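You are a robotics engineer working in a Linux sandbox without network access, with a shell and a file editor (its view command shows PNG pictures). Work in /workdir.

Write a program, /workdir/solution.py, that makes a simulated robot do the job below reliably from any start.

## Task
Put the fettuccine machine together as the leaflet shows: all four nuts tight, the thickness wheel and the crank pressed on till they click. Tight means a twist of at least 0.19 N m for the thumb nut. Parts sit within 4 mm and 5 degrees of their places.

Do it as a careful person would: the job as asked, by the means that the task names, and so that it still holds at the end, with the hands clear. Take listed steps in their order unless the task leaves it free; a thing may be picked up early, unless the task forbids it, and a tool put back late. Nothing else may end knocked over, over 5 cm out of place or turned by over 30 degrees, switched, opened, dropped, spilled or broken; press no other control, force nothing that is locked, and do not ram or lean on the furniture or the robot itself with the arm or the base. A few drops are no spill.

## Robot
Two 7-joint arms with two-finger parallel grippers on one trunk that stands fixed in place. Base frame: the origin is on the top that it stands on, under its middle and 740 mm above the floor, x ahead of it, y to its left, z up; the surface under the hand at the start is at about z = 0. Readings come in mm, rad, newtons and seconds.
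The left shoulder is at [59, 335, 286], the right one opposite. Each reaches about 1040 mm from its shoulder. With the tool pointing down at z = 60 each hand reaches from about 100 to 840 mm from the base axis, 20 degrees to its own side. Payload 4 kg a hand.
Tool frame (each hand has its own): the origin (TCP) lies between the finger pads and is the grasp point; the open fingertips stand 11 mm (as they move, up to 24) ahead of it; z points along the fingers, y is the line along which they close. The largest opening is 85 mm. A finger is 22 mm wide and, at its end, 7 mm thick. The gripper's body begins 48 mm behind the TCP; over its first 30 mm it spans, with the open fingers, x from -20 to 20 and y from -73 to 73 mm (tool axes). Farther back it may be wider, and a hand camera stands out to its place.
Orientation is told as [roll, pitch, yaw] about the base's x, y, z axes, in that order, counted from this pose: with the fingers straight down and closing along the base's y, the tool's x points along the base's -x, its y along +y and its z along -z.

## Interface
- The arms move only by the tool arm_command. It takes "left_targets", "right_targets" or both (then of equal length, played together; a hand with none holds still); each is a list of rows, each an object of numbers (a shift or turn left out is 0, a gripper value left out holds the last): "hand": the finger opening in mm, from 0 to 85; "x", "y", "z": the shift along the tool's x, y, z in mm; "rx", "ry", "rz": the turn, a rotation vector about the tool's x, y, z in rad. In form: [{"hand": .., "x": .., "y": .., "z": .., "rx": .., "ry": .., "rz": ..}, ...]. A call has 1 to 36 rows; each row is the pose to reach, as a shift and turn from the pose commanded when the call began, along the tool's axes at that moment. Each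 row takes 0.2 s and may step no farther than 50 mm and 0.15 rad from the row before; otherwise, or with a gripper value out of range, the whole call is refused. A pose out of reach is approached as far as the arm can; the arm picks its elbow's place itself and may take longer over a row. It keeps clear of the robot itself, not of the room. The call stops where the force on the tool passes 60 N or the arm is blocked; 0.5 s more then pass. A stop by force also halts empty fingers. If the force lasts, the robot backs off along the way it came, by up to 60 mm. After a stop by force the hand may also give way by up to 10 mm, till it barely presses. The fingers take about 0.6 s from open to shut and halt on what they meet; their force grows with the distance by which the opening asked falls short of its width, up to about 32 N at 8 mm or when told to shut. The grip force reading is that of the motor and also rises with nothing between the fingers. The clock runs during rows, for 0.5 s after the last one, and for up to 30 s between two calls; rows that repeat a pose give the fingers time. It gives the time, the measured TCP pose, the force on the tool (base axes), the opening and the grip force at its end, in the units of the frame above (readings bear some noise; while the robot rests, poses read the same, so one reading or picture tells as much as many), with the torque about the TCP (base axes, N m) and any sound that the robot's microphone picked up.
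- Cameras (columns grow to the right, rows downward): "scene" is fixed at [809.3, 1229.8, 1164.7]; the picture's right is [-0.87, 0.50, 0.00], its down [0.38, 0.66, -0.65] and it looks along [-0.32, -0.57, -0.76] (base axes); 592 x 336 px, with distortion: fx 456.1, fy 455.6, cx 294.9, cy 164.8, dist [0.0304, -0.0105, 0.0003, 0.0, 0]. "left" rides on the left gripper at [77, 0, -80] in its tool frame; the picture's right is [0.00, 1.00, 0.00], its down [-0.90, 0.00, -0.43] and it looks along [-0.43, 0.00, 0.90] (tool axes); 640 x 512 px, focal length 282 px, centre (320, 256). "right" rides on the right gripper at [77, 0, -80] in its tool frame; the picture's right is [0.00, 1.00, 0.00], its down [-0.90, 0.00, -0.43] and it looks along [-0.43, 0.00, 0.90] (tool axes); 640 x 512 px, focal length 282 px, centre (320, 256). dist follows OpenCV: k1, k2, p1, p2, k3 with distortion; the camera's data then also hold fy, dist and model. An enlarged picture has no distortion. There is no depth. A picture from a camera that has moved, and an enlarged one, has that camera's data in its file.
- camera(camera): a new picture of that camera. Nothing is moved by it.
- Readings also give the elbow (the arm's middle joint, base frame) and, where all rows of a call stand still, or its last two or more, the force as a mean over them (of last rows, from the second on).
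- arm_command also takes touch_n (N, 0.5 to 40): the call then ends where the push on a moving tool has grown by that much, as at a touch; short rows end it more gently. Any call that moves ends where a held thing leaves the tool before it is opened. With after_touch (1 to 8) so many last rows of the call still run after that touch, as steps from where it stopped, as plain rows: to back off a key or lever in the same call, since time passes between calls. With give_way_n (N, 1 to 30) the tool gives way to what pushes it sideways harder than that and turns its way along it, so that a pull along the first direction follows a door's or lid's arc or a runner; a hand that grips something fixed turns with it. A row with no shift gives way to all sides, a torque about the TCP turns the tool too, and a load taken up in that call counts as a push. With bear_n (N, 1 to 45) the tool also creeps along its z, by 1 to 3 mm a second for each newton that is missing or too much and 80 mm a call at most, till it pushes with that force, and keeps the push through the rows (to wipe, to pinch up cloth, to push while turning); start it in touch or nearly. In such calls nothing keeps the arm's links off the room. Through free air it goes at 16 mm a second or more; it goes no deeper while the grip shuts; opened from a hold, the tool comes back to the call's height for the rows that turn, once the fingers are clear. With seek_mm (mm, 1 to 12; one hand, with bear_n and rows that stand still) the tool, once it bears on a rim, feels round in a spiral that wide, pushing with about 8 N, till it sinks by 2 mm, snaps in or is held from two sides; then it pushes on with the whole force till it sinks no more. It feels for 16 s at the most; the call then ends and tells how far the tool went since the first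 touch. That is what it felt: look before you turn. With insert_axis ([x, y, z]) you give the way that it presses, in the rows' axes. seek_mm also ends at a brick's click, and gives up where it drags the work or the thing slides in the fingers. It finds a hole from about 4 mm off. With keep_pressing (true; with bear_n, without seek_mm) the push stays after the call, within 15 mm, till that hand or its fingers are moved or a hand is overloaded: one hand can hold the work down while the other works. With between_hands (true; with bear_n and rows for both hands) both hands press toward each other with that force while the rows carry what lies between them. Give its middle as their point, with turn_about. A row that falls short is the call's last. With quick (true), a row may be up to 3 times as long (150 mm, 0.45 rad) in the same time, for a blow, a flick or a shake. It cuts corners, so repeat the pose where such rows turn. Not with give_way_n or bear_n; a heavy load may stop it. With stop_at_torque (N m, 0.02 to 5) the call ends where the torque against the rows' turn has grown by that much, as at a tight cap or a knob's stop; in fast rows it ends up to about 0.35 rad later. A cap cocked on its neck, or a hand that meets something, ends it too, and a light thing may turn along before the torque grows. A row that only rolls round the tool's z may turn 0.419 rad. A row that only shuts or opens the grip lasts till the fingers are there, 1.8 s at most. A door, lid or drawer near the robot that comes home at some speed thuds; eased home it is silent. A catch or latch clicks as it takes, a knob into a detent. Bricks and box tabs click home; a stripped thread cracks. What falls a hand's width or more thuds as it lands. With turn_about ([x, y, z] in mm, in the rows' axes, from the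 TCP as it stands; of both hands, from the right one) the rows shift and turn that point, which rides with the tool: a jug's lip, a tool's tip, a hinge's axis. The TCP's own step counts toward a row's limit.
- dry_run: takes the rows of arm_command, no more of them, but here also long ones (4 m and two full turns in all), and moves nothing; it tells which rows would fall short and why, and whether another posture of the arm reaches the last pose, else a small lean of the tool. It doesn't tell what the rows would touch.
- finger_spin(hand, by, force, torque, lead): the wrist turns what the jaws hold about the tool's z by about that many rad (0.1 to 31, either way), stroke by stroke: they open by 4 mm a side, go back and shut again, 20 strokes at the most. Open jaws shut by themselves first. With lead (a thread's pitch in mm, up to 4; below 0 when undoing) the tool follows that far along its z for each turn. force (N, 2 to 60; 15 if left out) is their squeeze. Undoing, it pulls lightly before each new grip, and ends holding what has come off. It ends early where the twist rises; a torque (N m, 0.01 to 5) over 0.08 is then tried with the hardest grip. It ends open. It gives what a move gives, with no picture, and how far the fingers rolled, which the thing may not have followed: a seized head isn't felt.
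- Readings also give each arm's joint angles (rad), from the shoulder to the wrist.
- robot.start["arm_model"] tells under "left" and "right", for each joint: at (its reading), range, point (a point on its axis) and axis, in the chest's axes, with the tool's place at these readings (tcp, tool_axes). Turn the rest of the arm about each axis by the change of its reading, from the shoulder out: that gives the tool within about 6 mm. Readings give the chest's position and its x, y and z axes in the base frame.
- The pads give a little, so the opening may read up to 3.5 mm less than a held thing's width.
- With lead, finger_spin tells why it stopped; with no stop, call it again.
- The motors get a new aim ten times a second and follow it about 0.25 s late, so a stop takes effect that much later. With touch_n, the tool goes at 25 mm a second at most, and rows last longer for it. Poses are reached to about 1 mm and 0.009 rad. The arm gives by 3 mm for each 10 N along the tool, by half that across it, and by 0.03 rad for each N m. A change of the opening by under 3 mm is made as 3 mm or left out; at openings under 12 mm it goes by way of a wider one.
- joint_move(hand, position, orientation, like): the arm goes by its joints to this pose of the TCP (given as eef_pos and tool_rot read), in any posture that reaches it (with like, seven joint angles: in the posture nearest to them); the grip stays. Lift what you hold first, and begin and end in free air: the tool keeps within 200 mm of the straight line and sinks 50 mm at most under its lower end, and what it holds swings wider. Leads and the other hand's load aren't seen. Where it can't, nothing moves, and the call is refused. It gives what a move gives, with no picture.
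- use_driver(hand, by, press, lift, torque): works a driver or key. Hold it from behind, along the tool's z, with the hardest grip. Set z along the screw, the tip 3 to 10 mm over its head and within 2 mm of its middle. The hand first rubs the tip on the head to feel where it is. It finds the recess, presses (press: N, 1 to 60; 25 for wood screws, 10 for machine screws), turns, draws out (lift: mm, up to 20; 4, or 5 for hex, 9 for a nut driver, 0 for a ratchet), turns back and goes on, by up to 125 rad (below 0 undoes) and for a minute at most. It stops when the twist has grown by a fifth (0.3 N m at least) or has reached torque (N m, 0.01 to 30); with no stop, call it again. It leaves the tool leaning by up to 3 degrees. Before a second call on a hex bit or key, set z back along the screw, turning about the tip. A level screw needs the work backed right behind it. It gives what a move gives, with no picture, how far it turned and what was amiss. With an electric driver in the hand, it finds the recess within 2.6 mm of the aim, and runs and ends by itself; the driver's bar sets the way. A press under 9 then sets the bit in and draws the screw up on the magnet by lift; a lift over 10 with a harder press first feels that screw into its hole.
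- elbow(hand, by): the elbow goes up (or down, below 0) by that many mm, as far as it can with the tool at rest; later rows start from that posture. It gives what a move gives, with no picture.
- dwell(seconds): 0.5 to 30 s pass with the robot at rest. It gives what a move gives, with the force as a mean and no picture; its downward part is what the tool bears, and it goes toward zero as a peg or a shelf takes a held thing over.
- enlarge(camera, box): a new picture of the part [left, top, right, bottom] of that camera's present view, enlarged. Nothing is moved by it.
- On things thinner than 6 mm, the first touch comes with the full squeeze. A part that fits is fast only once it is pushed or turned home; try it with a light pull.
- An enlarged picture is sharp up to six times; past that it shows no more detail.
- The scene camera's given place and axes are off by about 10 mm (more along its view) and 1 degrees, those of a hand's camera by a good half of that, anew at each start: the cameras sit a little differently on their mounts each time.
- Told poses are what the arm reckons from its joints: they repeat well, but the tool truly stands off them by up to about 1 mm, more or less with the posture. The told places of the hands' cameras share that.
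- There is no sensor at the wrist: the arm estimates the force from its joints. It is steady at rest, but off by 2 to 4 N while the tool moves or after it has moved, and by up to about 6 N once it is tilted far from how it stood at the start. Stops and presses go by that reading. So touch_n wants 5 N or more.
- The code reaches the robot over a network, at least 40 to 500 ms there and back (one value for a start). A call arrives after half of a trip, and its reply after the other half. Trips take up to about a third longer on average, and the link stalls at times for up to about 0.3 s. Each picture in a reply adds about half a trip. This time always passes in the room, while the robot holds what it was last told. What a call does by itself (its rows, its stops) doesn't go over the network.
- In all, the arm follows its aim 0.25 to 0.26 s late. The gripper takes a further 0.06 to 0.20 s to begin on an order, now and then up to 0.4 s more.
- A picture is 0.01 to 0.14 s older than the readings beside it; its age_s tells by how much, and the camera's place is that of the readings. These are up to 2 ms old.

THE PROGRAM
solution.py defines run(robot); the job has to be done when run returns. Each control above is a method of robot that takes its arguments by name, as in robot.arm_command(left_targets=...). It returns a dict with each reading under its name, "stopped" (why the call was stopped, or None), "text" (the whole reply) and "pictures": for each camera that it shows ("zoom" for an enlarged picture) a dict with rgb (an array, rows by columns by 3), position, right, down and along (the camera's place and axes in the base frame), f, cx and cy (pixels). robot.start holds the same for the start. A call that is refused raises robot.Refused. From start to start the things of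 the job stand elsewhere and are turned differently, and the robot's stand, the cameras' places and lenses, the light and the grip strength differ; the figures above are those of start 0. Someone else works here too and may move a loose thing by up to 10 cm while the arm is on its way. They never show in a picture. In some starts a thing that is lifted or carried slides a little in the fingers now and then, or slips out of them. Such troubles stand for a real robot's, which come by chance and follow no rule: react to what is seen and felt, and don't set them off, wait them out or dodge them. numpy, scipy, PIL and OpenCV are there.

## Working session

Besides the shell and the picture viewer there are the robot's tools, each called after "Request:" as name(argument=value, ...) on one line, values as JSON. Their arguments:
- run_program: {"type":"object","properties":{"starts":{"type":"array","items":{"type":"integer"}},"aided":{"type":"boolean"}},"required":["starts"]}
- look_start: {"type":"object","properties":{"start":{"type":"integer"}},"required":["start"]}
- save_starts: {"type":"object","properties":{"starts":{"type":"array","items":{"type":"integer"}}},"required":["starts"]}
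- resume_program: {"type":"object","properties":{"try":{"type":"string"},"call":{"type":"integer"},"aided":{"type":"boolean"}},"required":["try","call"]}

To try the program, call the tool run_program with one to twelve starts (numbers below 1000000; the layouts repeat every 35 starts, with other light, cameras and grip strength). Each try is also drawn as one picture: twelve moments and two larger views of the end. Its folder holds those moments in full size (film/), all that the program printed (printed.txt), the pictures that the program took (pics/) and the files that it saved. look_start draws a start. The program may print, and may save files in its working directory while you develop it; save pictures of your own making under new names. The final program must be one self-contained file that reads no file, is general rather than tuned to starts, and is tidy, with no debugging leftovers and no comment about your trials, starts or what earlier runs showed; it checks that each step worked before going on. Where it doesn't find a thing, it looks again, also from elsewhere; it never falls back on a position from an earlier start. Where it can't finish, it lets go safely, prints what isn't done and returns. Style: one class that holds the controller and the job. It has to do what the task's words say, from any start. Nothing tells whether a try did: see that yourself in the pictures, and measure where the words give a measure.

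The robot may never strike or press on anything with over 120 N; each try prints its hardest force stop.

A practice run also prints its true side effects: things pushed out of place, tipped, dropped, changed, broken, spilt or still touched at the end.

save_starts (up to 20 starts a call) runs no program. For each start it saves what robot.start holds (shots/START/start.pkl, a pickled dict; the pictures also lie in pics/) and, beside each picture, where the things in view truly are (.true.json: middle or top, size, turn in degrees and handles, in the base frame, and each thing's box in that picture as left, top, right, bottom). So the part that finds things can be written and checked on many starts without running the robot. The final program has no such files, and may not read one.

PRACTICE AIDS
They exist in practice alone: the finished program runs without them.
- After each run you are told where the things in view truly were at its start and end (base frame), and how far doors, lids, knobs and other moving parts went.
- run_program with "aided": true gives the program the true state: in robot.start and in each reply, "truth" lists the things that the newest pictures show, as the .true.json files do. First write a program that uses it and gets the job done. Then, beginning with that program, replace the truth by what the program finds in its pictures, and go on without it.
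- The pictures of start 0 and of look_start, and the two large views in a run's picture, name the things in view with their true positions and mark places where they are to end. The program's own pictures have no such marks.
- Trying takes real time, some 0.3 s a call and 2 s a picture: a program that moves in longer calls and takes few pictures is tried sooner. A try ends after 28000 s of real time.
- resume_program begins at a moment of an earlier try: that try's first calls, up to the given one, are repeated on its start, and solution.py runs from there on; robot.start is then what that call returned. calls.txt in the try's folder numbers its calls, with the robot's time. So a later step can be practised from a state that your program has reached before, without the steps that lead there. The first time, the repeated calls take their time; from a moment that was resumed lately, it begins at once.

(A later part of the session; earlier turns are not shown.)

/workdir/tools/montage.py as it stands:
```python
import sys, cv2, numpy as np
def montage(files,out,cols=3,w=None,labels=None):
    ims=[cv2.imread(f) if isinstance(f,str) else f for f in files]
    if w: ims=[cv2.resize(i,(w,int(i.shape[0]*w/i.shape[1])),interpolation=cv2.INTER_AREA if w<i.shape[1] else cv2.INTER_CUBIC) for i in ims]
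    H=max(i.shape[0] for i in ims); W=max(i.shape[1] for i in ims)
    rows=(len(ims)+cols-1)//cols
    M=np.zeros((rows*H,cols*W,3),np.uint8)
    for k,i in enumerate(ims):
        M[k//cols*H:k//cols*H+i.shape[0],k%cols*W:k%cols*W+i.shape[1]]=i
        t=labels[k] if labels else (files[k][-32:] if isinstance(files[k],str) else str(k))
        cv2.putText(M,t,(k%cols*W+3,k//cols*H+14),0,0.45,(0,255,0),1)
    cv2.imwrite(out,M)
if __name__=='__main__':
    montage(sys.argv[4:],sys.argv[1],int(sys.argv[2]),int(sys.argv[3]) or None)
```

```bash
cd /workdir; cat src/g_control.py src/h_job.py
```

```text
# ---------------------------------------------------------------- the controller and the job

class Assembler:
    """The left hand does the work; the right one only backs the machine."""

    def __init__(self, robot):
        self.robot = robot
        self.now = dict(robot.start)
        self.arms = robot.start["arm_model"]
        self.chest = shift(*self.now["chest position"])
        self.mount = np.eye(4)      # how the hand camera truly sits, against how it is told to sit
        self.frame = None           # the frame's pose
        self.built = []             # the parts set in so far, with their poses in the frame's axes
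        self.places = {}            # for each kind of part, the spots on the table where it is worth looking
        self.held = None            # the pose of the part in hand, in the tool's axes

    # ------------------------------------------------------------ moving

    def call(self, control, **arguments):
        self.now.update(getattr(self.robot, control)(**arguments))
        return self.now["stopped"]

    def tool(self, hand="left"):
        pose = shift(*self.now[hand + "_eef_pos"])
        pose[:3, :3] = Rotation.from_euler("xyz", self.now[hand + "_tool_rot"]).as_matrix()
        return pose @ DOWN

    def opening(self, hand="left"):
        return self.now[hand + "_gripper_width"]

    def posture(self, pose, hand="left"):
        return arm_posture(self.arms[hand], inverse(self.chest) @ pose)

    def ease(self, *poses):
        """How far the left arm's joints stay from their limits over these poses."""
        return min(self.posture(pose)[1] for pose in poses)

    def play(self, poses, hand="left", opening=None, **options):
        """Lead the tool through the poses, a row each. Gives why it stopped early, if it did."""
        for first in range(0, len(poses), 36):
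            back = inverse(self.tool(hand))
            rows = [dict(zip(("x", "y", "z", "rx", "ry", "rz"), step_of(back @ pose).tolist()))
                    for pose in poses[first:first + 36]]
            if opening is not None:
                rows[0]["hand"] = float(opening)
            if self.call("arm_command", **{hand + "_targets": rows}, **options):
                break
        return self.now["stopped"]

    def move(self, goal, hand="left", stride=25.0, **options):
        """Go straight to the goal, starting and ending gently."""
        start = self.tool(hand)
        step = step_of(inverse(start) @ goal)
        count = int(1.3 * max(np.linalg.norm(step[:3]) / stride, np.linalg.norm(step[3:]) / 0.12)) + 1
        t = np.arange(1, count + 1) / count
        return self.play([start @ nudge(step * k) for k in t - np.sin(2 * np.pi * t) / 22], hand, **options)

    def lift(self, by, **options):
        return self.move(shift(z=by) @ self.tool(options.get("hand", "left")), **options)

    def grip(self, opening, hand="left"):
        self.play([self.tool(hand)], hand, opening)
        return self.opening(hand)

    def swing(self, goal, hand="left"):
        """Go to the goal by the joints, into the posture with the elbow up."""
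        joints, spare = self.posture(goal, hand)
        if spare < 0:
            raise RuntimeError(f"the {hand} arm cannot reach {goal[:3, 3].round()}")
        angles = Rotation.from_matrix((goal @ DOWN)[:3, :3]).as_euler("xyz")
        return self.call("joint_move", hand=hand, position=goal[:3, 3].tolist(), orientation=angles.tolist(),
                         like=joints.tolist())

    def travel(self, goal, height=230.0):
        """Go to the goal by way of a height that clears everything."""
        stopped = self.tool()[2, 3] < height - 5 and self.lift(height - self.tool()[2, 3])
        stopped = stopped or self.swing(shift(z=max(height - goal[2, 3], 0)) @ goal)
        return stopped or (goal[2, 3] < height and self.move(goal))

    # ------------------------------------------------------------ seeing

    def snap(self, target=None, zoom=1.0):
        """A picture from the left hand, enlarged round the target."""
        self.call("dwell", seconds=0.5)
        tool, half = self.tool(), np.array([320, 256]) / zoom
        spot = carry(inverse(tool @ LENS @ self.mount), target)
        middle = np.clip([320, 256] + 282 * spot[:2] / spot[2], half, [640, 512] - half)
        self.call("enlarge", camera="left", box=np.r_[middle - half, middle + half].tolist())
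        picture = self.now["pictures"]["zoom"]
        camera = shift(*picture["position"])
        camera[:3, :3] = Rotation.from_matrix(np.transpose([picture[k] for k in ("right", "down", "along")])).as_matrix()
        return View(cv2.GaussianBlur(picture["rgb"].astype(np.float32), (0, 0), 0.8), picture["f"],
                    np.array([picture["cx"], picture["cy"]]) - 0.5, camera @ self.mount, tool,
                    moved(finger_solids(self.opening()), tool).solids)

    def look(self, target, distance, zoom, heading=np.pi, slant=0.0):
        """Look down at the target from that distance, the view leaning toward the heading."""
        eye = flat(*target, heading) @ turn(Y, -slant)
        for farther in (0, 40, 80, 120):
            goal = eye @ shift(z=distance + farther) @ turn(Y, 11 * DEG) @ DOWN @ shift(*-LENS[:3, 3])
            if self.ease(goal) > 0.05:
                break
        self.travel(goal)
        return self.snap(target, zoom)

    def machine(self, but=None):
        """The solids of the frame and of the parts in it."""
        shapes = [moved(blank(part.shape), self.frame @ pose) for part, pose in [(FRAME, np.eye(4))] + self.built
                  if part is not but]
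        return np.concatenate([NO_SOLIDS] + [shape.solids for shape in shapes])

    def likeness(self, view, part, pose, others=NO_SOLIDS):
        """From 0 to 1, how much the picture looks as if the part lay there."""
        edges, count = edge_score(view, part.shape, pose, others)
        colour = colour_score(view, part, pose, others)
        tips = [edge_score(view, AXLE_TIP, pose @ turn(Z, a), others)[0] for a in (0, np.pi)] if part is SHORT or part is LONG else []
        print("      like", part.name, pose[:3, 3].round(1), round(yaw_of(pose) / DEG, 1), "edges %.2f n %d colour %.2f" % (edges, count, colour), np.round(tips, 2))
        if part is SHORT:
            edges *= 1 - max(tips)
        if part is LONG:
            edges *= tips[0]
        return edges * colour

    def spot(self, view, part, middle, radius, count=4):
        """The likely poses of a part in a picture, best first, each after its likeness."""
        others = self.machine()
        poses = [settle(view, part, pose, others=others) for rest in part.rests
                 for _, pose in search(view, part, rest, middle, radius, count)]
        if part is LONG:
            poses += [pose @ turn(Z, np.pi) for pose in poses]
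        return sorted(((self.likeness(view, part, pose, others), pose) for pose in poses), key=lambda c: -c[0])

    def survey(self):
        """Note where the parts lie, to either side of the frame."""
        for middle, parts in (((310, 0, 20), (SMOOTH, CHUTE)), ((330, 670, 20), (DISH, BAR, NUT, WHEEL, CRANK))):
            view = self.look(middle, 420, 1.3)
            for part in parts:
                found = search(view, part, part.rests[0], middle, 230, 1 + (part is SMOOTH or part is BAR))
                self.places[part.name] = [pose[:3, 3] for _, pose in found]
        for part in (SHORT, LONG, COMB):
            self.places[part.name] = sorted(self.places[SMOOTH.name], key=lambda p: p[0], reverse=part is SHORT)

    def find(self, part):
        for middle in self.places[part.name]:
            view = self.look(middle, 300, 1.7, slant=25 * DEG if part is COMB else 10 * DEG)
            score, pose = self.spot(view, part, middle, 110)[0]
            if score > 0.15:
                return pose
        raise RuntimeError(f"no {part.name} is to be seen")

    # ------------------------------------------------------------ the frame

    def find_frame(self):
        middle = (330, 310, 100) if self.frame is None else carry(self.frame, (-20, 0, 100))
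        for heading, distance in ((180, 380), (240, 400), (120, 440)):
            view = self.look(middle, distance, 1.3, heading * DEG)
            fits = [settle(view, FRAME, pose, 5, 14) for _, pose in search(view, FRAME, np.eye(4), middle, 170, 3)]
            score, pose = max(((edge_score(view, FRAME.shape, pose)[0], pose) for pose in fits), key=lambda c: c[0])
            print("frame %.2f" % score, pose[:3, 3], round(yaw_of(pose) / DEG, 1))
            if score > 0.4:
                self.frame = flat(*pose[:2, 3], 0, yaw_of(pose))
                return view
        raise RuntimeError("the frame is not to be seen")

    def calibrate(self, first):
        """Learn from several views of the frame how the camera sits on the hand."""
        middle = carry(self.frame, (-20, 0, 100))
        views = [first] + [self.look(middle, distance, zoom, heading * DEG, slant * DEG) for distance, zoom, heading, slant
                           in ((300, 1.4, 80, 12), (230, 1.1, 180, -8), (300, 1.4, 280, 12))]
        p = fit(views, FRAME.shape, lambda p, k: (views[k].camera @ nudge(p[6:]), self.frame @ nudge(p[:6])),
                [8, 8, 0.3, 1e-4, 1e-4, 0.05, 6, 6, 8, 0.012, 0.012, 0.012], (14, 10, 7, 5, 3, 2, 1.5, 1.2))
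        self.frame, self.mount = self.frame @ flat(*p[:2], 0, p[5]), nudge(p[6:])
        print("mount", p[6:] * [1, 1, 1, 1 / DEG, 1 / DEG, 1 / DEG],
              np.round([edge_score(v._replace(camera=v.camera @ self.mount), FRAME.shape, self.frame)[0] for v in views], 2))

    def face_frame(self):
        """Slide the frame to the middle between the trays and turn its crank side to the left."""
        left, right = min(p[1] for p in self.places[BAR.name]), np.mean([p[1] for p in self.places[SMOOTH.name]])
        goal = np.array([340, (left - 11 + right + AXLE_END) / 2, 0])
        for _ in range(6):
            middle = carry(self.frame, (-20, 0, 0))
            slide, spin = goal - middle, wrap(90 * DEG - yaw_of(self.frame))
            if np.linalg.norm(slide) < 15 and abs(spin) < 8 * DEG:
                return
            self.drag_frame(middle, slide, spin)
            self.find_frame()
        raise RuntimeError("the frame does not follow the hand")

    def drag_frame(self, middle, slide, spin):
        """Hold the frame by its gearbox, slide it, then turn it about its middle as far as the arm can."""
        lag = np.sign(spin) * min(7 * DEG, abs(spin))       # the fingers give by so much before the frame turns
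        slides = [shift(*slide * t) for t in np.linspace(0, 1, int(np.linalg.norm(slide) / 6) + 2)]
        turns = [shift(*middle + slide) @ turn(Z, spin * t) @ shift(*-middle)
                 for t in np.linspace(0, 1, int(abs(spin) / 0.06) + 2)]
        plans = []
        for lean in (0, 15, 28):
            for flip in (0, np.pi):
                grasp = turn(Y, lean * DEG) @ turn(Z, flip) @ DOWN @ shift(z=-20)
                gearbox = self.frame @ shift(-120, 0, CHEEK_TOP - 24)
                path = [m @ gearbox @ grasp for m in slides]
                path += [m @ gearbox @ turn(Z, lag * min(k / 3, 1)) @ grasp for k, m in enumerate(turns)]
                checks = np.unique(np.r_[0:len(path):8, len(path) - 1])
                eases = np.minimum.accumulate([self.ease(path[k]) for k in checks])
                reach = checks[eases > 0.12].max(initial=-1)
                plans.append((reach, min(eases[-1], 0.3) - lean / 1000, path[:reach + 1]))
        path = max(plans, key=lambda plan: plan[:2])[2]
        if not path:
            raise RuntimeError("the frame is out of reach")
        self.grip(82)
        self.travel(shift(z=60) @ path[0])
        if not self.move(path[0], touch_n=8):
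            self.grip(0)
            print("drag", self.play(path), len(path), self.opening())
        self.grip(85)
        self.lift(70)

    def follow_frame(self, view, part=None):
        """Refresh the frame's pose from a close picture."""
        others = self.machine(but=FRAME)
        if part:
            others = np.concatenate([others, moved(part.shape, view.tool @ self.held).solids])
        pose = settle(view, FRAME, self.frame, 1.0, 6, others)
        score = edge_score(view, FRAME.shape, pose, others)
        print("   frame moved", step_of(inverse(self.frame) @ pose)[[0, 1, 2, 5]] * [1, 1, 1, 1 / DEG], "score %.2f n %d" % score)
        self.frame = pose

    # ------------------------------------------------------------ handling a part

    def pick(self, part, seat, grasps, width, clearance=7.0):
        """Take the part from the table, with the one of the grasps that suits the arm best here and at its seat."""
        pose = self.find(part)
        twins = [turn(Z, np.pi * k) for k in range(min(part.symmetry[1], 2))]
        if part.symmetry[1] == ROUND:
            twins = [turn(Z, np.pi - yaw_of(pose))]
        options = [(twin, grasp) for twin in twins for grasp in grasps]
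        twin, grasp = max(options, key=lambda o: min(self.ease(pose @ o[0] @ o[1]), 0.4) + min(self.ease(self.frame @ seat @ o[1]), 0.4))
        pose = pose @ twin
        self.grip(width + 2 * clearance)
        self.travel(pose @ grasp @ shift(z=-70))
        view = self.snap(pose[:3, 3], 1.25 if len(part.shape.points) > 200 else 2.5)
        seen = settle(view, part, pose, 1.5, 8)
        print("   hover", part.name, step_of(inverse(pose) @ seen) * [1, 1, 1, 1 / DEG, 1 / DEG, 1 / DEG])
        self.likeness(view, part, seen)
        seen[2, 3] = pose[2, 3]
        self.move(seen @ grasp @ shift(z=-30))
        stopped = self.move(seen @ grasp, touch_n=7)
        self.grip(0)
        print("   gripped", stopped, self.opening(), self.now["left_grasp_force"], self.now["left_ft_force"])
        self.held = inverse(grasp)
        self.lift(45, stride=12)
        self.call("dwell", seconds=0.5)
        print("   lifted", self.now["stopped"], self.opening(), self.now["left_ft_force"])

    def follow_part(self, view, part):
        """Refresh the pose of the part in the fingers."""
        def place(p, _=0):
            return view.camera, view.tool @ nudge(p) @ self.held
        p = fit([view], part.shape, place, [2, 0.5, 2, 0.02, 0.05, 0.01], (8, 5, 3, 2, 1.5))
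        self.held = nudge(p) @ self.held
        print("   in hand", p * [1, 1, 1, 1 / DEG, 1 / DEG, 1 / DEG])
        self.likeness(view, part, view.tool @ self.held)

    def aim(self, part, pose):
        """Bring the part to a pose in the frame's axes, correct it by a picture of both, and give the tool's way to hold it."""
        self.travel(self.frame @ pose @ inverse(self.held))
        view = self.snap(carry(self.frame, pose[:3, 3]), 1.15 if len(part.shape.points) > 200 else 1.6)
        self.follow_part(view, part)
        self.follow_frame(view, part)
        self.put(pose)

    def put(self, pose, **options):
        """Move the part in hand to a pose in the frame's axes."""
        stopped = self.move(self.frame @ pose @ inverse(self.held), **options)
        print("   put", step_of(inverse(pose) @ inverse(self.frame) @ self.tool() @ self.held) * [1, 1, 1, 1 / DEG, 1 / DEG, 1 / DEG], self.now["left_ft_force"], stopped and stopped[:60])
        return stopped

    def let_go(self, by=5.0):
        self.grip(max(self.opening() + 2 * by, 13))
        self.held = None

    def seated(self, part, seat):
        """Look whether the part sits in its place."""
        view = self.snap(carry(self.frame, seat[:3, 3]), 1.2)
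        self.built.append((part, seat))
        self.follow_frame(view)
        self.built.pop()
        others = self.machine()
        p = fit([view], part.shape, lambda p, _: (view.camera, self.frame @ seat @ nudge(p)), [2, 2, 2, 0.03, 0.03, 0.03], (6, 4, 2.5, 1.5), others)
        print("   seated", part.name, p * [1, 1, 1, 1 / DEG, 1 / DEG, 1 / DEG])
        self.likeness(view, part, self.frame @ seat @ nudge(p), others)
        self.built.append((part, seat))

    # ------------------------------------------------------------ the steps

    def fit_dish(self):
        seat = shift(z=PLATE_TOP)
        grasps = [shift(0, -68.65, 6) @ turn(Z, flip) @ DOWN @ shift(x=-9) @ turn(Y, 7 * DEG) @ shift(z=-tip_depth(3)) for flip in (0, np.pi)]
        self.pick(DISH, seat, grasps, 3, 9)
        self.aim(DISH, shift(0, -25, 150) @ seat)
        self.put(shift(0, -25, 15) @ seat, touch_n=7)
        self.put(shift(0, 0, 8) @ seat, touch_n=7)
        self.aim_here(DISH)
        self.put(shift(0, 0, 8) @ seat, touch_n=7)
        self.put(seat, touch_n=6)
        self.let_go()
        self.lift(140)
        self.seated(DISH, seat)

    def aim_here(self, part):
        view = self.snap((self.tool() @ self.held)[:3, 3], 1.0)
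        self.follow_part(view, part)

    def fit_roller(self, part, y):
        seat = shift(0, y, AXLE_Z)
        grasps = [shift(z=-6) @ turn(Z, flip) @ DOWN @ shift(z=-tip_depth(25)) for flip in (0, np.pi)]
        self.pick(part, seat, grasps, 25, 6)
        self.aim(part, shift(z=42) @ seat)
        self.put(shift(z=19 if y < 40 else 2) @ seat, touch_n=8)
        self.let_go(3)
        self.lift(70)
        self.seated(part, seat)

    def fit_comb(self):
        seat = shift(0, COMB_Y, SLOT_FLOOR - 11.1)
        grasps = [shift(z=14) @ turn(Z, flip) @ DOWN @ shift(z=-tip_depth(4)) for flip in (0, np.pi)]
        self.pick(COMB, seat, grasps, 4, 7)
        self.aim(COMB, shift(z=48) @ seat)
        self.put(shift(z=15) @ seat, touch_n=6)
        self.let_go()
        self.lift(70)
        self.seated(COMB, seat)

    def fit_bar(self, side):
        seat = shift(side * CHEEK_X, 0, CHEEK_TOP)
        grasps = [shift(z=3) @ turn(Z, flip) @ DOWN @ shift(z=-tip_depth(22)) for flip in (-np.pi / 2, np.pi / 2)]
        self.pick(BAR, seat, grasps, 22)
        self.aim(BAR, shift(z=33) @ seat)
        self.put(seat, touch_n=6)
        self.let_go()
        self.lift(70)
        self.seated(BAR, seat)
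```

```bash
cd /workdir; cat tools/devtail.py tools/build.sh tools/dv.py tmp/body.py; cat runs/015_start0/printed.txt | cut -c1-220 | head -150
```

```text
import json, pickle, inspect, base64
np.set_printoptions(suppress=True, precision=2, linewidth=200, legacy='1.25')
def true_of(A, name):
    return [t for t in A.now['truth'] if name in t['name']]
class Dev(Assembler):
    shots = 0
    calls = 0
    def call(self, control, **k):
        self.calls += 1
        r = super().call(control, **k)
        t = self.now['text']
        if 'heard' in t.lower() or 'sound' in t.lower() or 'click' in t.lower() or 'thud' in t.lower():
            print('   [%d] SOUND' % self.calls, [l for l in t.split('\n') if any(w in l.lower() for w in ('heard', 'sound', 'click', 'thud'))])
        if r and 'touch' not in r: print('   [%d] STOP' % self.calls, control, r[:150])
        return r
    def snap(self, target=None, zoom=1.0):
        v = super().snap(target, zoom)
        self.shots += 1
        who = [f.function for f in inspect.stack()[1:5]]
        name = 'v%03d_%s' % (self.shots, '_'.join(w for w in who if w not in ('look', 'run', '<listcomp>', '<module>'))[:40])
        cv2.imwrite(name + '.png', self.now['pictures']['zoom']['rgb'][..., ::-1])
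        pickle.dump(dict(view=tuple(v._replace(image=None)), frame=self.frame, held=self.held, opening=self.opening(), built=[(p.name, s) for p, s in self.built], truth=self.now.get('truth'), target=target), open(name + '.pkl', 'wb'))
        print('   <v%03d>' % self.shots)
        return v
    def mark(self, tag):
        s = {k: v for k, v in self.__dict__.items() if k not in ('robot', 'now', 'built')}
        s['built'] = [(p.name, q) for p, q in self.built]
        pickle.dump(s, open('state_%s.pkl' % tag, 'wb'))
        print('== MARK', tag, 'call', self.calls, 't', self.now['time'])
    @classmethod
    def resume(cls, robot, blob):
        A = cls.__new__(cls); A.__dict__.update(pickle.loads(base64.b64decode(blob))); A.robot = robot; A.now = dict(robot.start)
        parts = {p.name: p for p in globals().values() if isinstance(p, Part)}
        A.built = [(parts[n], q) for n, q in A.built]
        return A
#!/bin/bash
# build.sh body.py [runs/NNN_startS/state_TAG.pkl] : production sources + a development body (+ STATE for Dev.resume)
cd /workdir; cat src/[a-h]_*.py tools/devtail.py "$1" > solution.py
if [ -n "$2" ]; then echo "STATE='$(base64 -w0 $2)'" >> solution.py; python3 -c "import pickle;print('resume at call',pickle.load(open('$2','rb'))['calls'])"; fi
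python3 -c "import ast;ast.parse(open('solution.py').read())"
# dev helpers on top of src/*
import sys, json, glob, os
sys.path.insert(0,'/workdir/tools')
from montage import montage
G=globals()
for f in sorted(glob.glob('/workdir/src/[a-f]_*.py')):
    exec(compile(open(f).read(),f,'exec'),G)
np.set_printoptions(suppress=True,precision=3,linewidth=170)
def loadv(f,mount=np.zeros(6)):
    j=json.load(open(f+'.json')); rgb=cv2.imread(f+'.png')[...,::-1]
    T=np.eye(4); T[:3,:3]=Rotation.from_matrix(np.array([j['right'],j['down'],j['along']]).T).as_matrix(); T[:3,3]=j['position']
    return View(cv2.GaussianBlur(rgb.astype('f4'),(0,0),0.8),j['f'],np.array([j['cx'],j['cy']])-0.5,T@nudge(mount),None,NO_SOLIDS)
def draw(view,items,scale=2,others=NO_SOLIDS,crop=False):
    im=cv2.resize(view.image[...,::-1].clip(0,255).astype('u1'),None,fx=scale,fy=scale,interpolation=cv2.INTER_CUBIC); allp=[]
    for shape,pose in items:
        _,px,_=visible_edges(view,shape,pose,others); allp.append(px)
        for u in (px+0.5)*scale-0.5: cv2.circle(im,(int(u[0]*16),int(u[1]*16)),14,(0,255,0),-1,cv2.LINE_AA,4)
    if crop and sum(map(len,allp)):
        p=np.concatenate(allp)*scale; a=np.maximum(p.min(0)-25,0).astype(int); b=(p.max(0)+25).astype(int); im=im[a[1]:b[1],a[0]:b[0]].copy()
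    return im
def lastruns(n=1): 
    return sorted(glob.glob('/workdir/runs/*'),key=lambda s:(int(os.path.basename(s).split('_')[0]),int(s.split('start')[1].split('_')[0])))[-n:]
def fit_dims(views,build,dims,free,pose0,mount0,mount_slack=(3,3,3,.01,.01,.01),pose_slack=(5,5,1e-3,1e-6,1e-6,.03),reaches=(6,4,3,2,1.5,1.2,1.2),vslack=(.4,.4,.4,.001,.001,.001),others=NO_SOLIDS,dslack=2.):
    """joint fit of model dimensions, object pose, camera mount and small per-view errors"""
    global samples_on, fused
    so,fu=samples_on,fused
    dims=dict(dims); nv=len(views); nd=len(free)
    slack=np.r_[[dslack]*nd,pose_slack,mount_slack,np.tile(vslack,nv)]
    p=np.zeros(len(slack)); d0=np.array([dims[k] for k in free],float)
    cams=lambda p:[v.camera@nudge(mount0+p[nd+6:nd+12]+p[nd+12+6*k:nd+18+6*k]) for k,v in enumerate(views)]
    pose=lambda p:pose0@nudge(p[nd:nd+6])
    D=lambda p:dims|dict(zip(free,d0+p[:nd]))
    for reach in reaches:
        log=[]; keeps=[]
        def rec(l,gap=2.5): r=so(l,gap); log.append(r); return r
        def frec(*s):
            a=join(*s); G['samples_on']=so; b=fu(*s); G['samples_on']=rec
            S={tuple(x) for x in np.c_[b.points,b.tangents]}; keeps.append(np.array([tuple(x) in S for x in np.c_[a.points,a.tangents]],bool)); return b
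        G['samples_on'],G['fused']=rec,frec
        sh=build(D(p)); eyes=[carry(inverse(pose(p)),c[:3,3]) for c in cams(p)]
        base=[outline(sh,e)[0] for e in eyes]
        dP=[]
        for i in range(nd):
            it=iter(log); ki=iter(keeps)
            def frep(*s): a=join(*s); k=next(ki); return a._replace(points=a.points[k],tangents=a.tangents[k])
            G['samples_on'],G['fused']=(lambda l,gap=2.5:next(it)),frep
            q=p.copy(); q[i]+=0.01; s2=build(D(q)); dP.append([(outline(s2,e)[0]-b)/0.01 for e,b in zip(eyes,base)])
        G['samples_on'],G['fused']=so,fu
        M=[match_edges(v._replace(camera=c),sh,pose(p),reach,others) for v,c in zip(views,cams(p))]
        from scipy.spatial import cKDTree
        idx=[cKDTree(b).query(m.points)[1] if len(m.points) else np.zeros(0,int) for b,m in zip(base,M)]
        dPk=[np.array([dP[i][k][idx[k]] for i in range(nd)]).reshape(nd,-1,3) for k in range(nv)]
        pb=p.copy()
        def res(q): return np.concatenate([misses(v,m._replace(points=m.points+np.tensordot(q[:nd]-pb[:nd],dPk[k],1)),inverse(c)@pose(q)) for k,(v,m,c) in enumerate(zip(views,M,cams(q)))])
        w0=np.concatenate([m.weight for m in M])
        for _ in range(3):
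            r=res(p); J=np.stack([(res(p+d)-r)*100 for d in np.diag(slack/100)],1)
            W=J.T*(0.2*w0/(1+(r/(0.5*reach))**2)**2); H=W@J+np.eye(len(p))
            p=p-slack*np.linalg.solve(H,W@r+p/slack)
    sd=slack*np.sqrt(np.diag(np.linalg.inv(H)))
    print('median miss',np.median(abs(res(p))[w0>0.5]).round(2),'n',len(w0))
    print(', '.join('%s=%.2f(%.2f)'%(k,d0[i]+p[i],sd[i]) for i,k in enumerate(free)))
    print('pose',pose(p)[:3,3],step_of(pose(p))[3:]/DEG,'mount',(mount0+p[nd+6:nd+12])*[1,1,1,1/DEG,1/DEG,1/DEG],'sd',sd[nd+6:nd+12]*[1,1,1,1/DEG,1/DEG,1/DEG])
    print('view errs rms',np.sqrt((p[nd+12:].reshape(-1,6)**2).mean(0))*[1,1,1,1/DEG,1/DEG,1/DEG])
    return D(p),pose(p),mount0+p[nd+6:nd+12],[v._replace(camera=c) for v,c in zip(views,cams(p))]
def run(robot):
    A=Dev(robot)
    A.swing(flat(330,-320,380,-90*DEG)@DOWN,'right')
    A.calibrate(A.find_frame()); A.survey(); print(A.places); A.face_frame(); A.mark('faced')
    A.fit_dish(); A.mark('dish')
    for p,y in zip((SMOOTH,SMOOTH,SHORT,LONG),ROLLER_Y): A.fit_roller(p,y); A.mark('roller%d'%y)
    A.fit_comb(); A.mark('comb')
    for s in(-1,1): A.fit_bar(s); A.mark('bar%d'%s)
    print('\n'*60)
   <v001>
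frame 0.76 [329.92 356.64   9.76] 159.7
   <v002>
   <v003>
   <v004>
mount [-1.48  2.58 10.72 -0.28 -0.07  0.44] [0.75 0.73 0.75 0.71]
   <v005>
   <v006>
{'smooth roller': [array([430. ,  26. ,  23.5]), array([332. ,  24. ,  23.5])], 'feed chute': [array([258.,  30.,   7.])], 'flour dish': [array([294., 704.,   4.])], 'bearing bar': [array([308., 544.,   4.]), array([308.
drag None 26 67.2
   <v007>
frame 0.75 [322.37 352.7    0.  ] 98.2
drag None 8 63.1
   <v008>
frame 0.77 [336.67 358.38   0.28] 91.6
== MARK faced call 43 t 113.8
   <v009>
      like flour dish [293.2 703.7   3.8] 99.1 edges 0.94 n 384 colour 0.98 []
      like flour dish [286.2 687.2   4.1] 177.0 edges 0.18 n 384 colour 0.96 []
      like flour dish [267.9 684.4   4. ] 180.0 edges 0.24 n 434 colour 0.84 []
      like flour dish [340.3 682.7   4. ] 0.0 edges 0.19 n 384 colour 0.84 []
   <v010>
   hover flour dish [ 0.44  0.57 -0.14  0.    0.    0.03]
      like flour dish [292.6 704.    3.7] 99.2 edges 0.93 n 342 colour 0.93 []
   gripped None 2.8 26.9 [1.1, 1.0, 1.8]
   lifted None 2.8 [0.5, 1.4, -1.5]
   [59] STOP arm_command stopped in row 4 (left hand): the held thing left the tool; the commanded pose is now the measured one
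   <v011>
   in hand [ 0.37 -0.52 -0.12  1.1   0.3  -0.29]
      like flour dish [294.1 702.9 118.8] 99.7 edges 0.33 n 126 colour 0.67 []
   frame moved [0. 0. 0. 0.] score 0.00 n 0
   put [-0.08 -0.43 -1.41 -0.37 -0.23  0.25] [-0.9, 0.2, 1.2] None
   put [-0.21  1.05  0.15  0.31 -0.   -0.23] [-0.6, 1.2, 0.8] None
   put [-0.15 -0.1  -0.22 -0.14  0.29 -0.18] [0.3, 1.0, 1.2] None
   <v012>
   in hand [-0.92 -0.67  0.06  2.02  0.57 -0.45]
      like flour dish [338.9 358.3  17.4] 92.1 edges 0.43 n 184 colour 0.67 []
   put [ 0.45 -0.4  -0.11 -0.11 -0.36  0.46] [-0.3, 0.7, -0.8] None
   put [-0.51  0.2   0.31  0.18  0.04 -0.08] [-0.3, -0.2, 0.7] None
   <v013>
   frame moved [ 0.69  0.94 -0.21 -0.05] score 0.66 n 1283
   seated flour dish [-0.67 -1.96 -0.6   0.06  0.06  0.04]
      like flour dish [337.7 358.4  11.2] 91.6 edges 0.66 n 408 colour 0.99 []
== MARK dish call 72 t 161.5
   <v014>
      like smooth roller [331.3  29.4  23.5] 88.0 edges 0.66 n 215 colour 0.85 []
      like smooth roller [425.4  26.1  23.4] 88.1 edges 0.72 n 219 colour 0.89 []
      like smooth roller [330.8  14.2  23.4] 88.0 edges 0.46 n 216 colour 0.82 []
      like smooth roller [331.9  44.3  23.4] 87.9 edges 0.44 n 215 colour 0.81 []
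   <v015>
   hover smooth roller [-0.   -0.21  0.62  0.    0.   -0.07]
      like smooth roller [425.6  26.1  24. ] 88.0 edges 0.61 n 100 colour 0.61 []
   gripped None 24.4 31.4 [-0.3, 2.1, 0.7]
   lifted None 24.4 [0.4, -0.2, -2.6]
   <v016>
   in hand [-0.12  0.07 -2.32 -0.12  3.12  0.05]
      like smooth roller [295.3 358.2 145.6] 91.6 edges 0.58 n 39 colour 0.69 []
   frame moved [-0.63 -0.71 -0.    0.24] score 0.69 n 248
   put [0.24 0.31 0.47 0.16 0.09 0.03] [0.1, -0.2, -2.0] None
   put [ 0.68  0.09  1.17  0.11 -0.42 -0.08] [0.2, -0.7, 2.1] None
   <v017>
   frame moved [ 0.53 -0.14  0.34 -0.23] score 0.64 n 991
   seated smooth roller [-0.74 -0.52 -0.01  0.   -0.06  0.03]
      like smooth roller [296.1 357.1 101.8] 91.6 edges 0.68 n 192 colour 0.77 []
== MARK roller41 call 97 t 204.5
   <v018>
      like smooth roller [331.3  29.7  23.5] 88.0 edges 0.68 n 215 colour 0.87 []
      like smooth roller [330.7  14.6  23.5] 88.1 edges 0.47 n 216 colour 0.83 []
      like smooth roller [331.7  44.8  23.4] 88.1 edges 0.45 n 215 colour 0.83 []
      like smooth roller [401.7 116.2  23.6] 178.0 edges 0.29 n 235 colour 0.70 []
   <v019>
   hover smooth roller [-0.   -0.57  0.59  0.    0.   -0.05]
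      like smooth roller [331.8  29.7  24.1] 88.0 edges 0.60 n 98 colour 0.67 []
   gripped None 24.4 31.8 [-0.5, 0.5, 1.0]
   lifted None 24.4 [-0.1, 0.6, -1.7]
   <v020>
   in hand [-0.01  0.39 -0.29 -0.64  0.21  0.13]
      like smooth roller [322.3 358.5 143.9] 91.6 edges 0.71 n 38 colour 0.72 []
   frame moved [-0.25 -0.01 -0.18  0.13] score 0.63 n 249
   put [ 0.38  0.1   0.18 -0.24  0.19  0.02] [-0.5, 0.9, -2.9] None
   put [-0.02  0.38 -0.02  0.28 -0.1   0.02] [-0.6, 1.1, -1.6] None
   <v021>
   frame moved [ 0.33 -0.01  0.17 -0.09] score 0.70 n 1069
   seated smooth roller [-0.3   0.26  0.81 -0.   -0.73  0.21]
      like smooth roller [321.3 358.3 102.6] 91.8 edges 0.61 n 208 colour 0.85 []
== MARK roller15 call 122 t 242.7
   <v022>
      like short grooved roller [472.6  24.6  23.2] 87.8 edges 0.32 n 818 colour 0.95 [0.03 0.14]
      like short grooved roller [378.4  27.9  23.1] 87.9 edges 0.32 n 821 colour 0.96 [0.6  0.15]
      like short grooved roller [382.1  40.   23.5] 91.3 edges 0.19 n 843 colour 0.83 [0.26 0.17]
      like short grooved roller [427.6  29.7  23.5] 134.9 edges 0.12 n 827 colour 0.33 [0.22 0.07]
   <v023>
   hover short grooved roller [ 0.27 -0.03  0.11  0.    0.    0.05]
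      like short grooved roller [472.7  24.9  23.3] 87.8 edges 0.39 n 836 colour 0.95 [0.01 0.13]
   gripped None 24.4 31.7 [-0.4, 0.9, -0.1]
   lifted None 24.4 [-0.2, 1.0, -2.4]
   <v024>
   in hand [ 0.69  0.26 -1.65 -0.43  1.82  0.1 ]
      like short grooved roller [351.8 360.8 145.5] 91.4 edges 0.29 n 427 colour 0.95 [0. 0.]
   frame moved [ 0.33  0.15  0.11 -0.01] score 0.71 n 453
   put [ 0.15 -0.48  0.63 -0.15  0.07  0.32] [0.7, -0.1, -1.0] None
   put [-0.63  0.16 -0.07 -0.03  0.07 -0.09] [0.1, 1.7, -1.4] None
   <v025>
   frame moved [-0.34 -0.2  -0.2   0.06] score 0.71 n 1049
   seated short grooved roller [-0.91  0.1   0.02  0.    0.57 -0.22]
      like short grooved roller [351.5 358.5 101.7] 91.4 edges 0.38 n 875 colour 0.97 [0.05 0.  ]
== MARK roller-15 call 147 t 279.5
   <v026>
      like long grooved roller [379.3  34.2  23.3] 86.5 edges 0.23 n 834 colour 0.89 [0.23 0.25]
      like long grooved roller [380.5  81.1  23.5] 88.1 edges 0.22 n 867 colour 0.67 [0.05 0.26]
      like long grooved roller [381.5  95.5  23.4] 87.5 edges 0.21 n 870 colour 0.60 [0.04 0.24]
      like long grooved roller [311.8 -35.9  23.6] -179.2 edges 0.14 n 877 colour 0.15 [0.06 0.02]
      like long grooved roller [379.3  34.2  23.3] -93.5 edges 0.23 n 835 colour 0.89 [0.25 0.23]
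      like long grooved roller [380.5  81.1  23.5] -91.9 edges 0.22 n 882 colour 0.69 [0.26 0.05]
      like long grooved roller [381.5  95.5  23.4] -92.5 edges 0.20 n 897 colour 0.58 [0.24 0.04]
      like long grooved roller [311.8 -35.9  23.6] 0.8 edges 0.14 n 904 colour 0.11 [0.02 0.06]
   <v027>
      like long grooved roller [378.3  27.9  23.2] 88.0 edges 0.33 n 840 colour 0.92 [0.6  0.18]
      like long grooved roller [381.3  84.1  23.4] 86.5 edges 0.18 n 896 colour 0.63 [0.18 0.11]
      like long grooved roller [377.1  -7.3  23.5] 87.9 edges 0.20 n 877 colour 0.78 [0.27 0.02]
      like long grooved roller [382.8 -18.3  23.6] 91.5 edges 0.19 n 898 colour 0.66 [0.34 0.02]
      like long grooved roller [378.3  27.9  23.2] -92.0 edges 0.31 n 840 colour 0.91 [0.18 0.6 ]
      like long grooved roller [381.3  84.1  23.4] -93.5 edges 0.17 n 896 colour 0.68 [0.11 0.18]
      like long grooved roller [377.1  -7.3  23.5] -92.1 edges 0.19 n 876 colour 0.75 [0.02 0.27]
      like long grooved roller [382.8 -18.3  23.6] -88.5 edges 0.18 n 897 colour 0.57 [0.02 0.34]
   <v028>
   hover long grooved roller [ 0.06 -0.51  0.31  0.    0.   -0.11]
      like long grooved roller [378.8  27.9  23.5] 87.9 edges 0.36 n 828 colour 0.94 [0.19 0.13]
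   gripped None 24.4 31.8 [-1.1, 0.8, 1.1]
   lifted None 24.4 [-1.1, -0.4, -2.5]
   <v029>
   in hand [ 0.25  0.3  -1.85 -0.47  2.74  0.29]
      like long grooved roller [378.  361.6 145.1] 91.7 edges 0.28 n 430 colour 0.94 [0. 0.]
   frame moved [ 0.37  0.06  0.28 -0.02] score 0.67 n 317
   put [-0.71  0.19 -0.24  0.15  0.07 -0.38] [-2.2, 0.8, -2.5] None
   put [ 0.08  0.04  0.46  0.04  0.07 -0.15] [-1.1, 0.0, -1.5] None
   <v030>
   frame moved [-0.01 -0.13 -0.18  0.04] score 0.68 n 894
   seated long grooved roller [-0.95  0.21 -0.28 -0.   -0.07 -0.18]
      like long grooved roller [377.5 359.6 101.5] 91.5 edges 0.41 n 889 colour 0.96 [0.33 0.26]
== MARK roller-41 call 175 t 322.8
   <v031>
      like comb [357.3  98.3  19. ] 0.0 edges 0.20 n 376 colour 0.69 []
      like comb [300.  100.9  19. ] -0.7 edges 0.23 n 420 colour 0.53 []
      like comb [385.5  98.3  19. ] 175.6 edges 0.24 n 306 colour 0.82 []
      like comb [315.7  98.6  19. ] -0.4 edges 0.18 n 421 colour 0.54 []
   <v032>
   hover comb [-0.37 -1.35 -0.04  0.    0.    2.74]
      like comb [386.   99.6  19. ] 178.3 edges 0.15 n 344 colour 0.05 []
   gripped None 0.0 26.1 [-0.1, 0.5, -0.5]
```

```bash
cd /workdir; tail -n +151 runs/015_start0/printed.txt | cut -c1-200 | grep -v '^$' | head -60; sed -n 50,62p runs/015_start0/calls.txt | cut -c1-260; ls runs/015_start0 runs/015_start0/film
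```

```text
   lifted None 0.0 [0.4, 0.1, -0.3]
   <v033>
   in hand [-0.49 -1.09 -0.65  2.52 -0.14 -0.95]
      like comb [400.8 362.7 134.4] 92.5 edges 0.31 n 111 colour 0.30 []
   frame moved [-0.06  1.15 -0.62 -0.16] score 0.68 n 520
   put [-0.17 -0.47  0.52 -0.11  0.24  0.04] [0.1, 1.4, 0.0] None
   put [-0.19  0.36 -0.27 -0.23 -0.16 -0.47] [-0.1, 0.1, 0.0] None
   <v034>
   frame moved [-0.17 -0.47  0.28  0.07] score 0.69 n 877
   seated comb [-0.   -0.63  0.33 -0.26 -0.15  0.02]
      like comb [398.6 360.8  85.7] 91.6 edges 0.21 n 304 colour 0.70 []
== MARK comb call 200 t 360.8
   <v035>
      like bearing bar [307.4 545.2   3.7] 90.2 edges 0.81 n 198 colour 1.00 []
      like bearing bar [307.5 600.3   3.8] 90.1 edges 0.90 n 276 colour 1.00 []
      like bearing bar [228.  545.1   4. ] 90.0 edges 0.46 n 180 colour 0.55 []
      like bearing bar [236.2 600.2   3.9] 90.1 edges 0.58 n 221 colour 0.67 []
   <v036>
   hover bearing bar [ 0.34  1.07 -0.32  0.    0.    0.11]
      like bearing bar [306.4 600.6   3.5] 90.2 edges 0.78 n 170 colour 1.00 []
   gripped None 22.0 31.7 [-0.5, 1.5, 1.8]
   lifted None 22.0 [-0.3, 0.8, -2.5]
   <v037>
   in hand [-0.38  0.23 -0.09 -0.31  0.07  0.05]
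      like bearing bar [337.7 272.6 157.7] 91.5 edges 0.73 n 66 colour 0.95 []
   frame moved [-0.11 -0.61 -0.05  0.23] score 0.57 n 472
   put [-0.17  0.19  0.31 -0.07 -0.09 -0.15] [-1.2, 0.0, -1.5] None
   put [ 0.08  0.19  0.11 -0.07 -0.21 -0.15] [-0.2, 0.8, 1.1] None
   <v038>
   frame moved [-0.09 -0.01  0.02 -0.04] score 0.63 n 740
   seated bearing bar [-0.29 -0.22 -0.23 -0.02 -0.05  0.35]
      like bearing bar [339.5 271.7 124.5] 92.1 edges 0.82 n 164 colour 0.95 []
== MARK bar-1 call 227 t 396.6
   <v039>
      like bearing bar [307.4 545.5   3.8] 90.2 edges 0.80 n 198 colour 1.00 []
      like bearing bar [229.  545.3   4. ] 90.1 edges 0.40 n 207 colour 0.56 []
      like bearing bar [390.3 465.5   4. ] 1.5 edges 0.14 n 146 colour 0.22 []
      like bearing bar [345.2 568.7   4. ] 110.6 edges 0.08 n 256 colour 0.38 []
   <v040>
   hover bearing bar [-0.8   0.24  0.23  0.    0.   -0.17]
      like bearing bar [307.6 546.3   4.1] -90.0 edges 0.69 n 167 colour 0.80 []
   gripped None 22.0 31.5 [-0.1, 1.8, 2.2]
   lifted None 22.0 [-0.6, 0.6, -3.5]
   <v041>
   in hand [ 0.88  0.3   0.34 -0.4   0.18  0.07]
      like bearing bar [335.5 445.4 157.6] 91.5 edges 0.84 n 64 colour 1.00 []
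   frame moved [-0.32  0.36  0.44 -0.2 ] score 0.57 n 283
   put [-0.69 -0.02  0.22 -0.18  0.29 -0.09] [-0.2, 1.7, -0.6] None
   put [-0.02 -0.13  0.72  0.05  0.12 -0.09] [0.4, 0.5, 0.0] None
   <v042>
   frame moved [ 0.29 -0.14  0.11  0.02] score 0.60 n 419
   seated bearing bar [ 0.27 -0.52 -0.14 -0.19 -0.01 -0.18]
      like bearing bar [334.5 446.2 125.2] 91.4 edges 0.83 n 166 colour 1.00 []
== MARK bar1 call 254 t 446.3
50 129.4 s joint_move
51 131.4 s arm_command
52 132.5 s dwell
53 132.6 s enlarge
54 133.9 s arm_command
55 135.7 s arm_command
56 137.1 s arm_command
57 138.7 s arm_command
58 139.8 s dwell
59 141.0 s arm_command
60 142.1 s dwell
61 142.1 s enlarge
62 146.7 s arm_command
runs/015_start0:
calls.txt
film
film.png
pics
printed.txt
solution.py
state_bar-1.pkl
state_bar1.pkl
state_comb.pkl
state_dish.pkl
state_faced.pkl
state_roller-15.pkl
state_roller-41.pkl
state_roller15.pkl
state_roller41.pkl
v001_find_frame.pkl
v001_find_frame.png
v002_calibrate.pkl
v002_calibrate.png
v003_calibrate.pkl
v003_calibrate.png
v004_calibrate.pkl
v004_calibrate.png
v005_survey.pkl
v005_survey.png
v006_survey.pkl
v006_survey.png
v007_find_frame_face_frame.pkl
v007_find_frame_face_frame.png
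v008_find_frame_face_frame.pkl
v008_find_frame_face_frame.png
v009_find_pick_fit_dish.pkl
v009_find_pick_fit_dish.png
v010_pick_fit_dish.pkl
v010_pick_fit_dish.png
v011_aim_fit_dish.pkl
v011_aim_fit_dish.png
v012_aim_here_fit_dish.pkl
v012_aim_here_fit_dish.png
v013_seated_fit_dish.pkl
v013_seated_fit_dish.png
v014_find_pick_fit_roller.pkl
v014_find_pick_fit_roller.png
v015_pick_fit_roller.pkl
v015_pick_fit_roller.png
v016_aim_fit_roller.pkl
v016_aim_fit_roller.png
v017_seated_fit_roller.pkl
v017_seated_fit_roller.png
v018_find_pick_fit_roller.pkl
v018_find_pick_fit_roller.png
v019_pick_fit_roller.pkl
v019_pick_fit_roller.png
v020_aim_fit_roller.pkl
v020_aim_fit_roller.png
v021_seated_fit_roller.pkl
v021_seated_fit_roller.png
v022_find_pick_fit_roller.pkl
v022_find_pick_fit_roller.png
v023_pick_fit_roller.pkl
v023_pick_fit_roller.png
v024_aim_fit_roller.pkl
v024_aim_fit_roller.png
v025_seated_fit_roller.pkl
v025_seated_fit_roller.png
v026_find_pick_fit_roller.pkl
v026_find_pick_fit_roller.png
v027_find_pick_fit_roller.pkl
v027_find_pick_fit_roller.png
v028_pick_fit_roller.pkl
v028_pick_fit_roller.png
v029_aim_fit_roller.pkl
v029_aim_fit_roller.png
v030_seated_fit_roller.pkl
v030_seated_fit_roller.png
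v031_find_pick_fit_comb.pkl
v031_find_pick_fit_comb.png
v032_pick_fit_comb.pkl
v032_pick_fit_comb.png
v033_aim_fit_comb.pkl
v033_aim_fit_comb.png
v034_seated_fit_comb.pkl
v034_seated_fit_comb.png
v035_find_pick_fit_bar.pkl
v035_find_pick_fit_bar.png
v036_pick_fit_bar.pkl
v036_pick_fit_bar.png
v037_aim_fit_bar.pkl
v037_aim_fit_bar.png
v038_seated_fit_bar.pkl
v038_seated_fit_bar.png
v039_find_pick_fit_bar.pkl
v039_find_pick_fit_bar.png
v040_pick_fit_bar.pkl
v040_pick_fit_bar.png
v041_aim_fit_bar.pkl
v041_aim_fit_bar.png
v042_seated_fit_bar.pkl
v042_seated_fit_bar.png

runs/015_start0/film:
00_0s.png
01_28s.png
02_60s.png
03_84s.png
04_113s.png
05_137s.png
06_181s.png
07_218s.png
08_271s.png
09_317s.png
10_393s.png
11_446s.png
```

```bash
cd /workdir; ls runs/015_start0/v009* runs/015_start0/v01[0-3]*.png; python3 tools/montage.py tmp/m.png 3 640 runs/015_start0/v009*.png runs/015_start0/v010*.png runs/015_start0/v011*.png runs/015_start0/v013*.png runs/015_start0/v031*.png runs/015_start0/v030*.png
```

```text
runs/015_start0/v009_find_pick_fit_dish.pkl
runs/015_start0/v009_find_pick_fit_dish.png
runs/015_start0/v010_pick_fit_dish.png
runs/015_start0/v011_aim_fit_dish.png
runs/015_start0/v012_aim_here_fit_dish.png
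runs/015_start0/v013_seated_fit_dish.png
```

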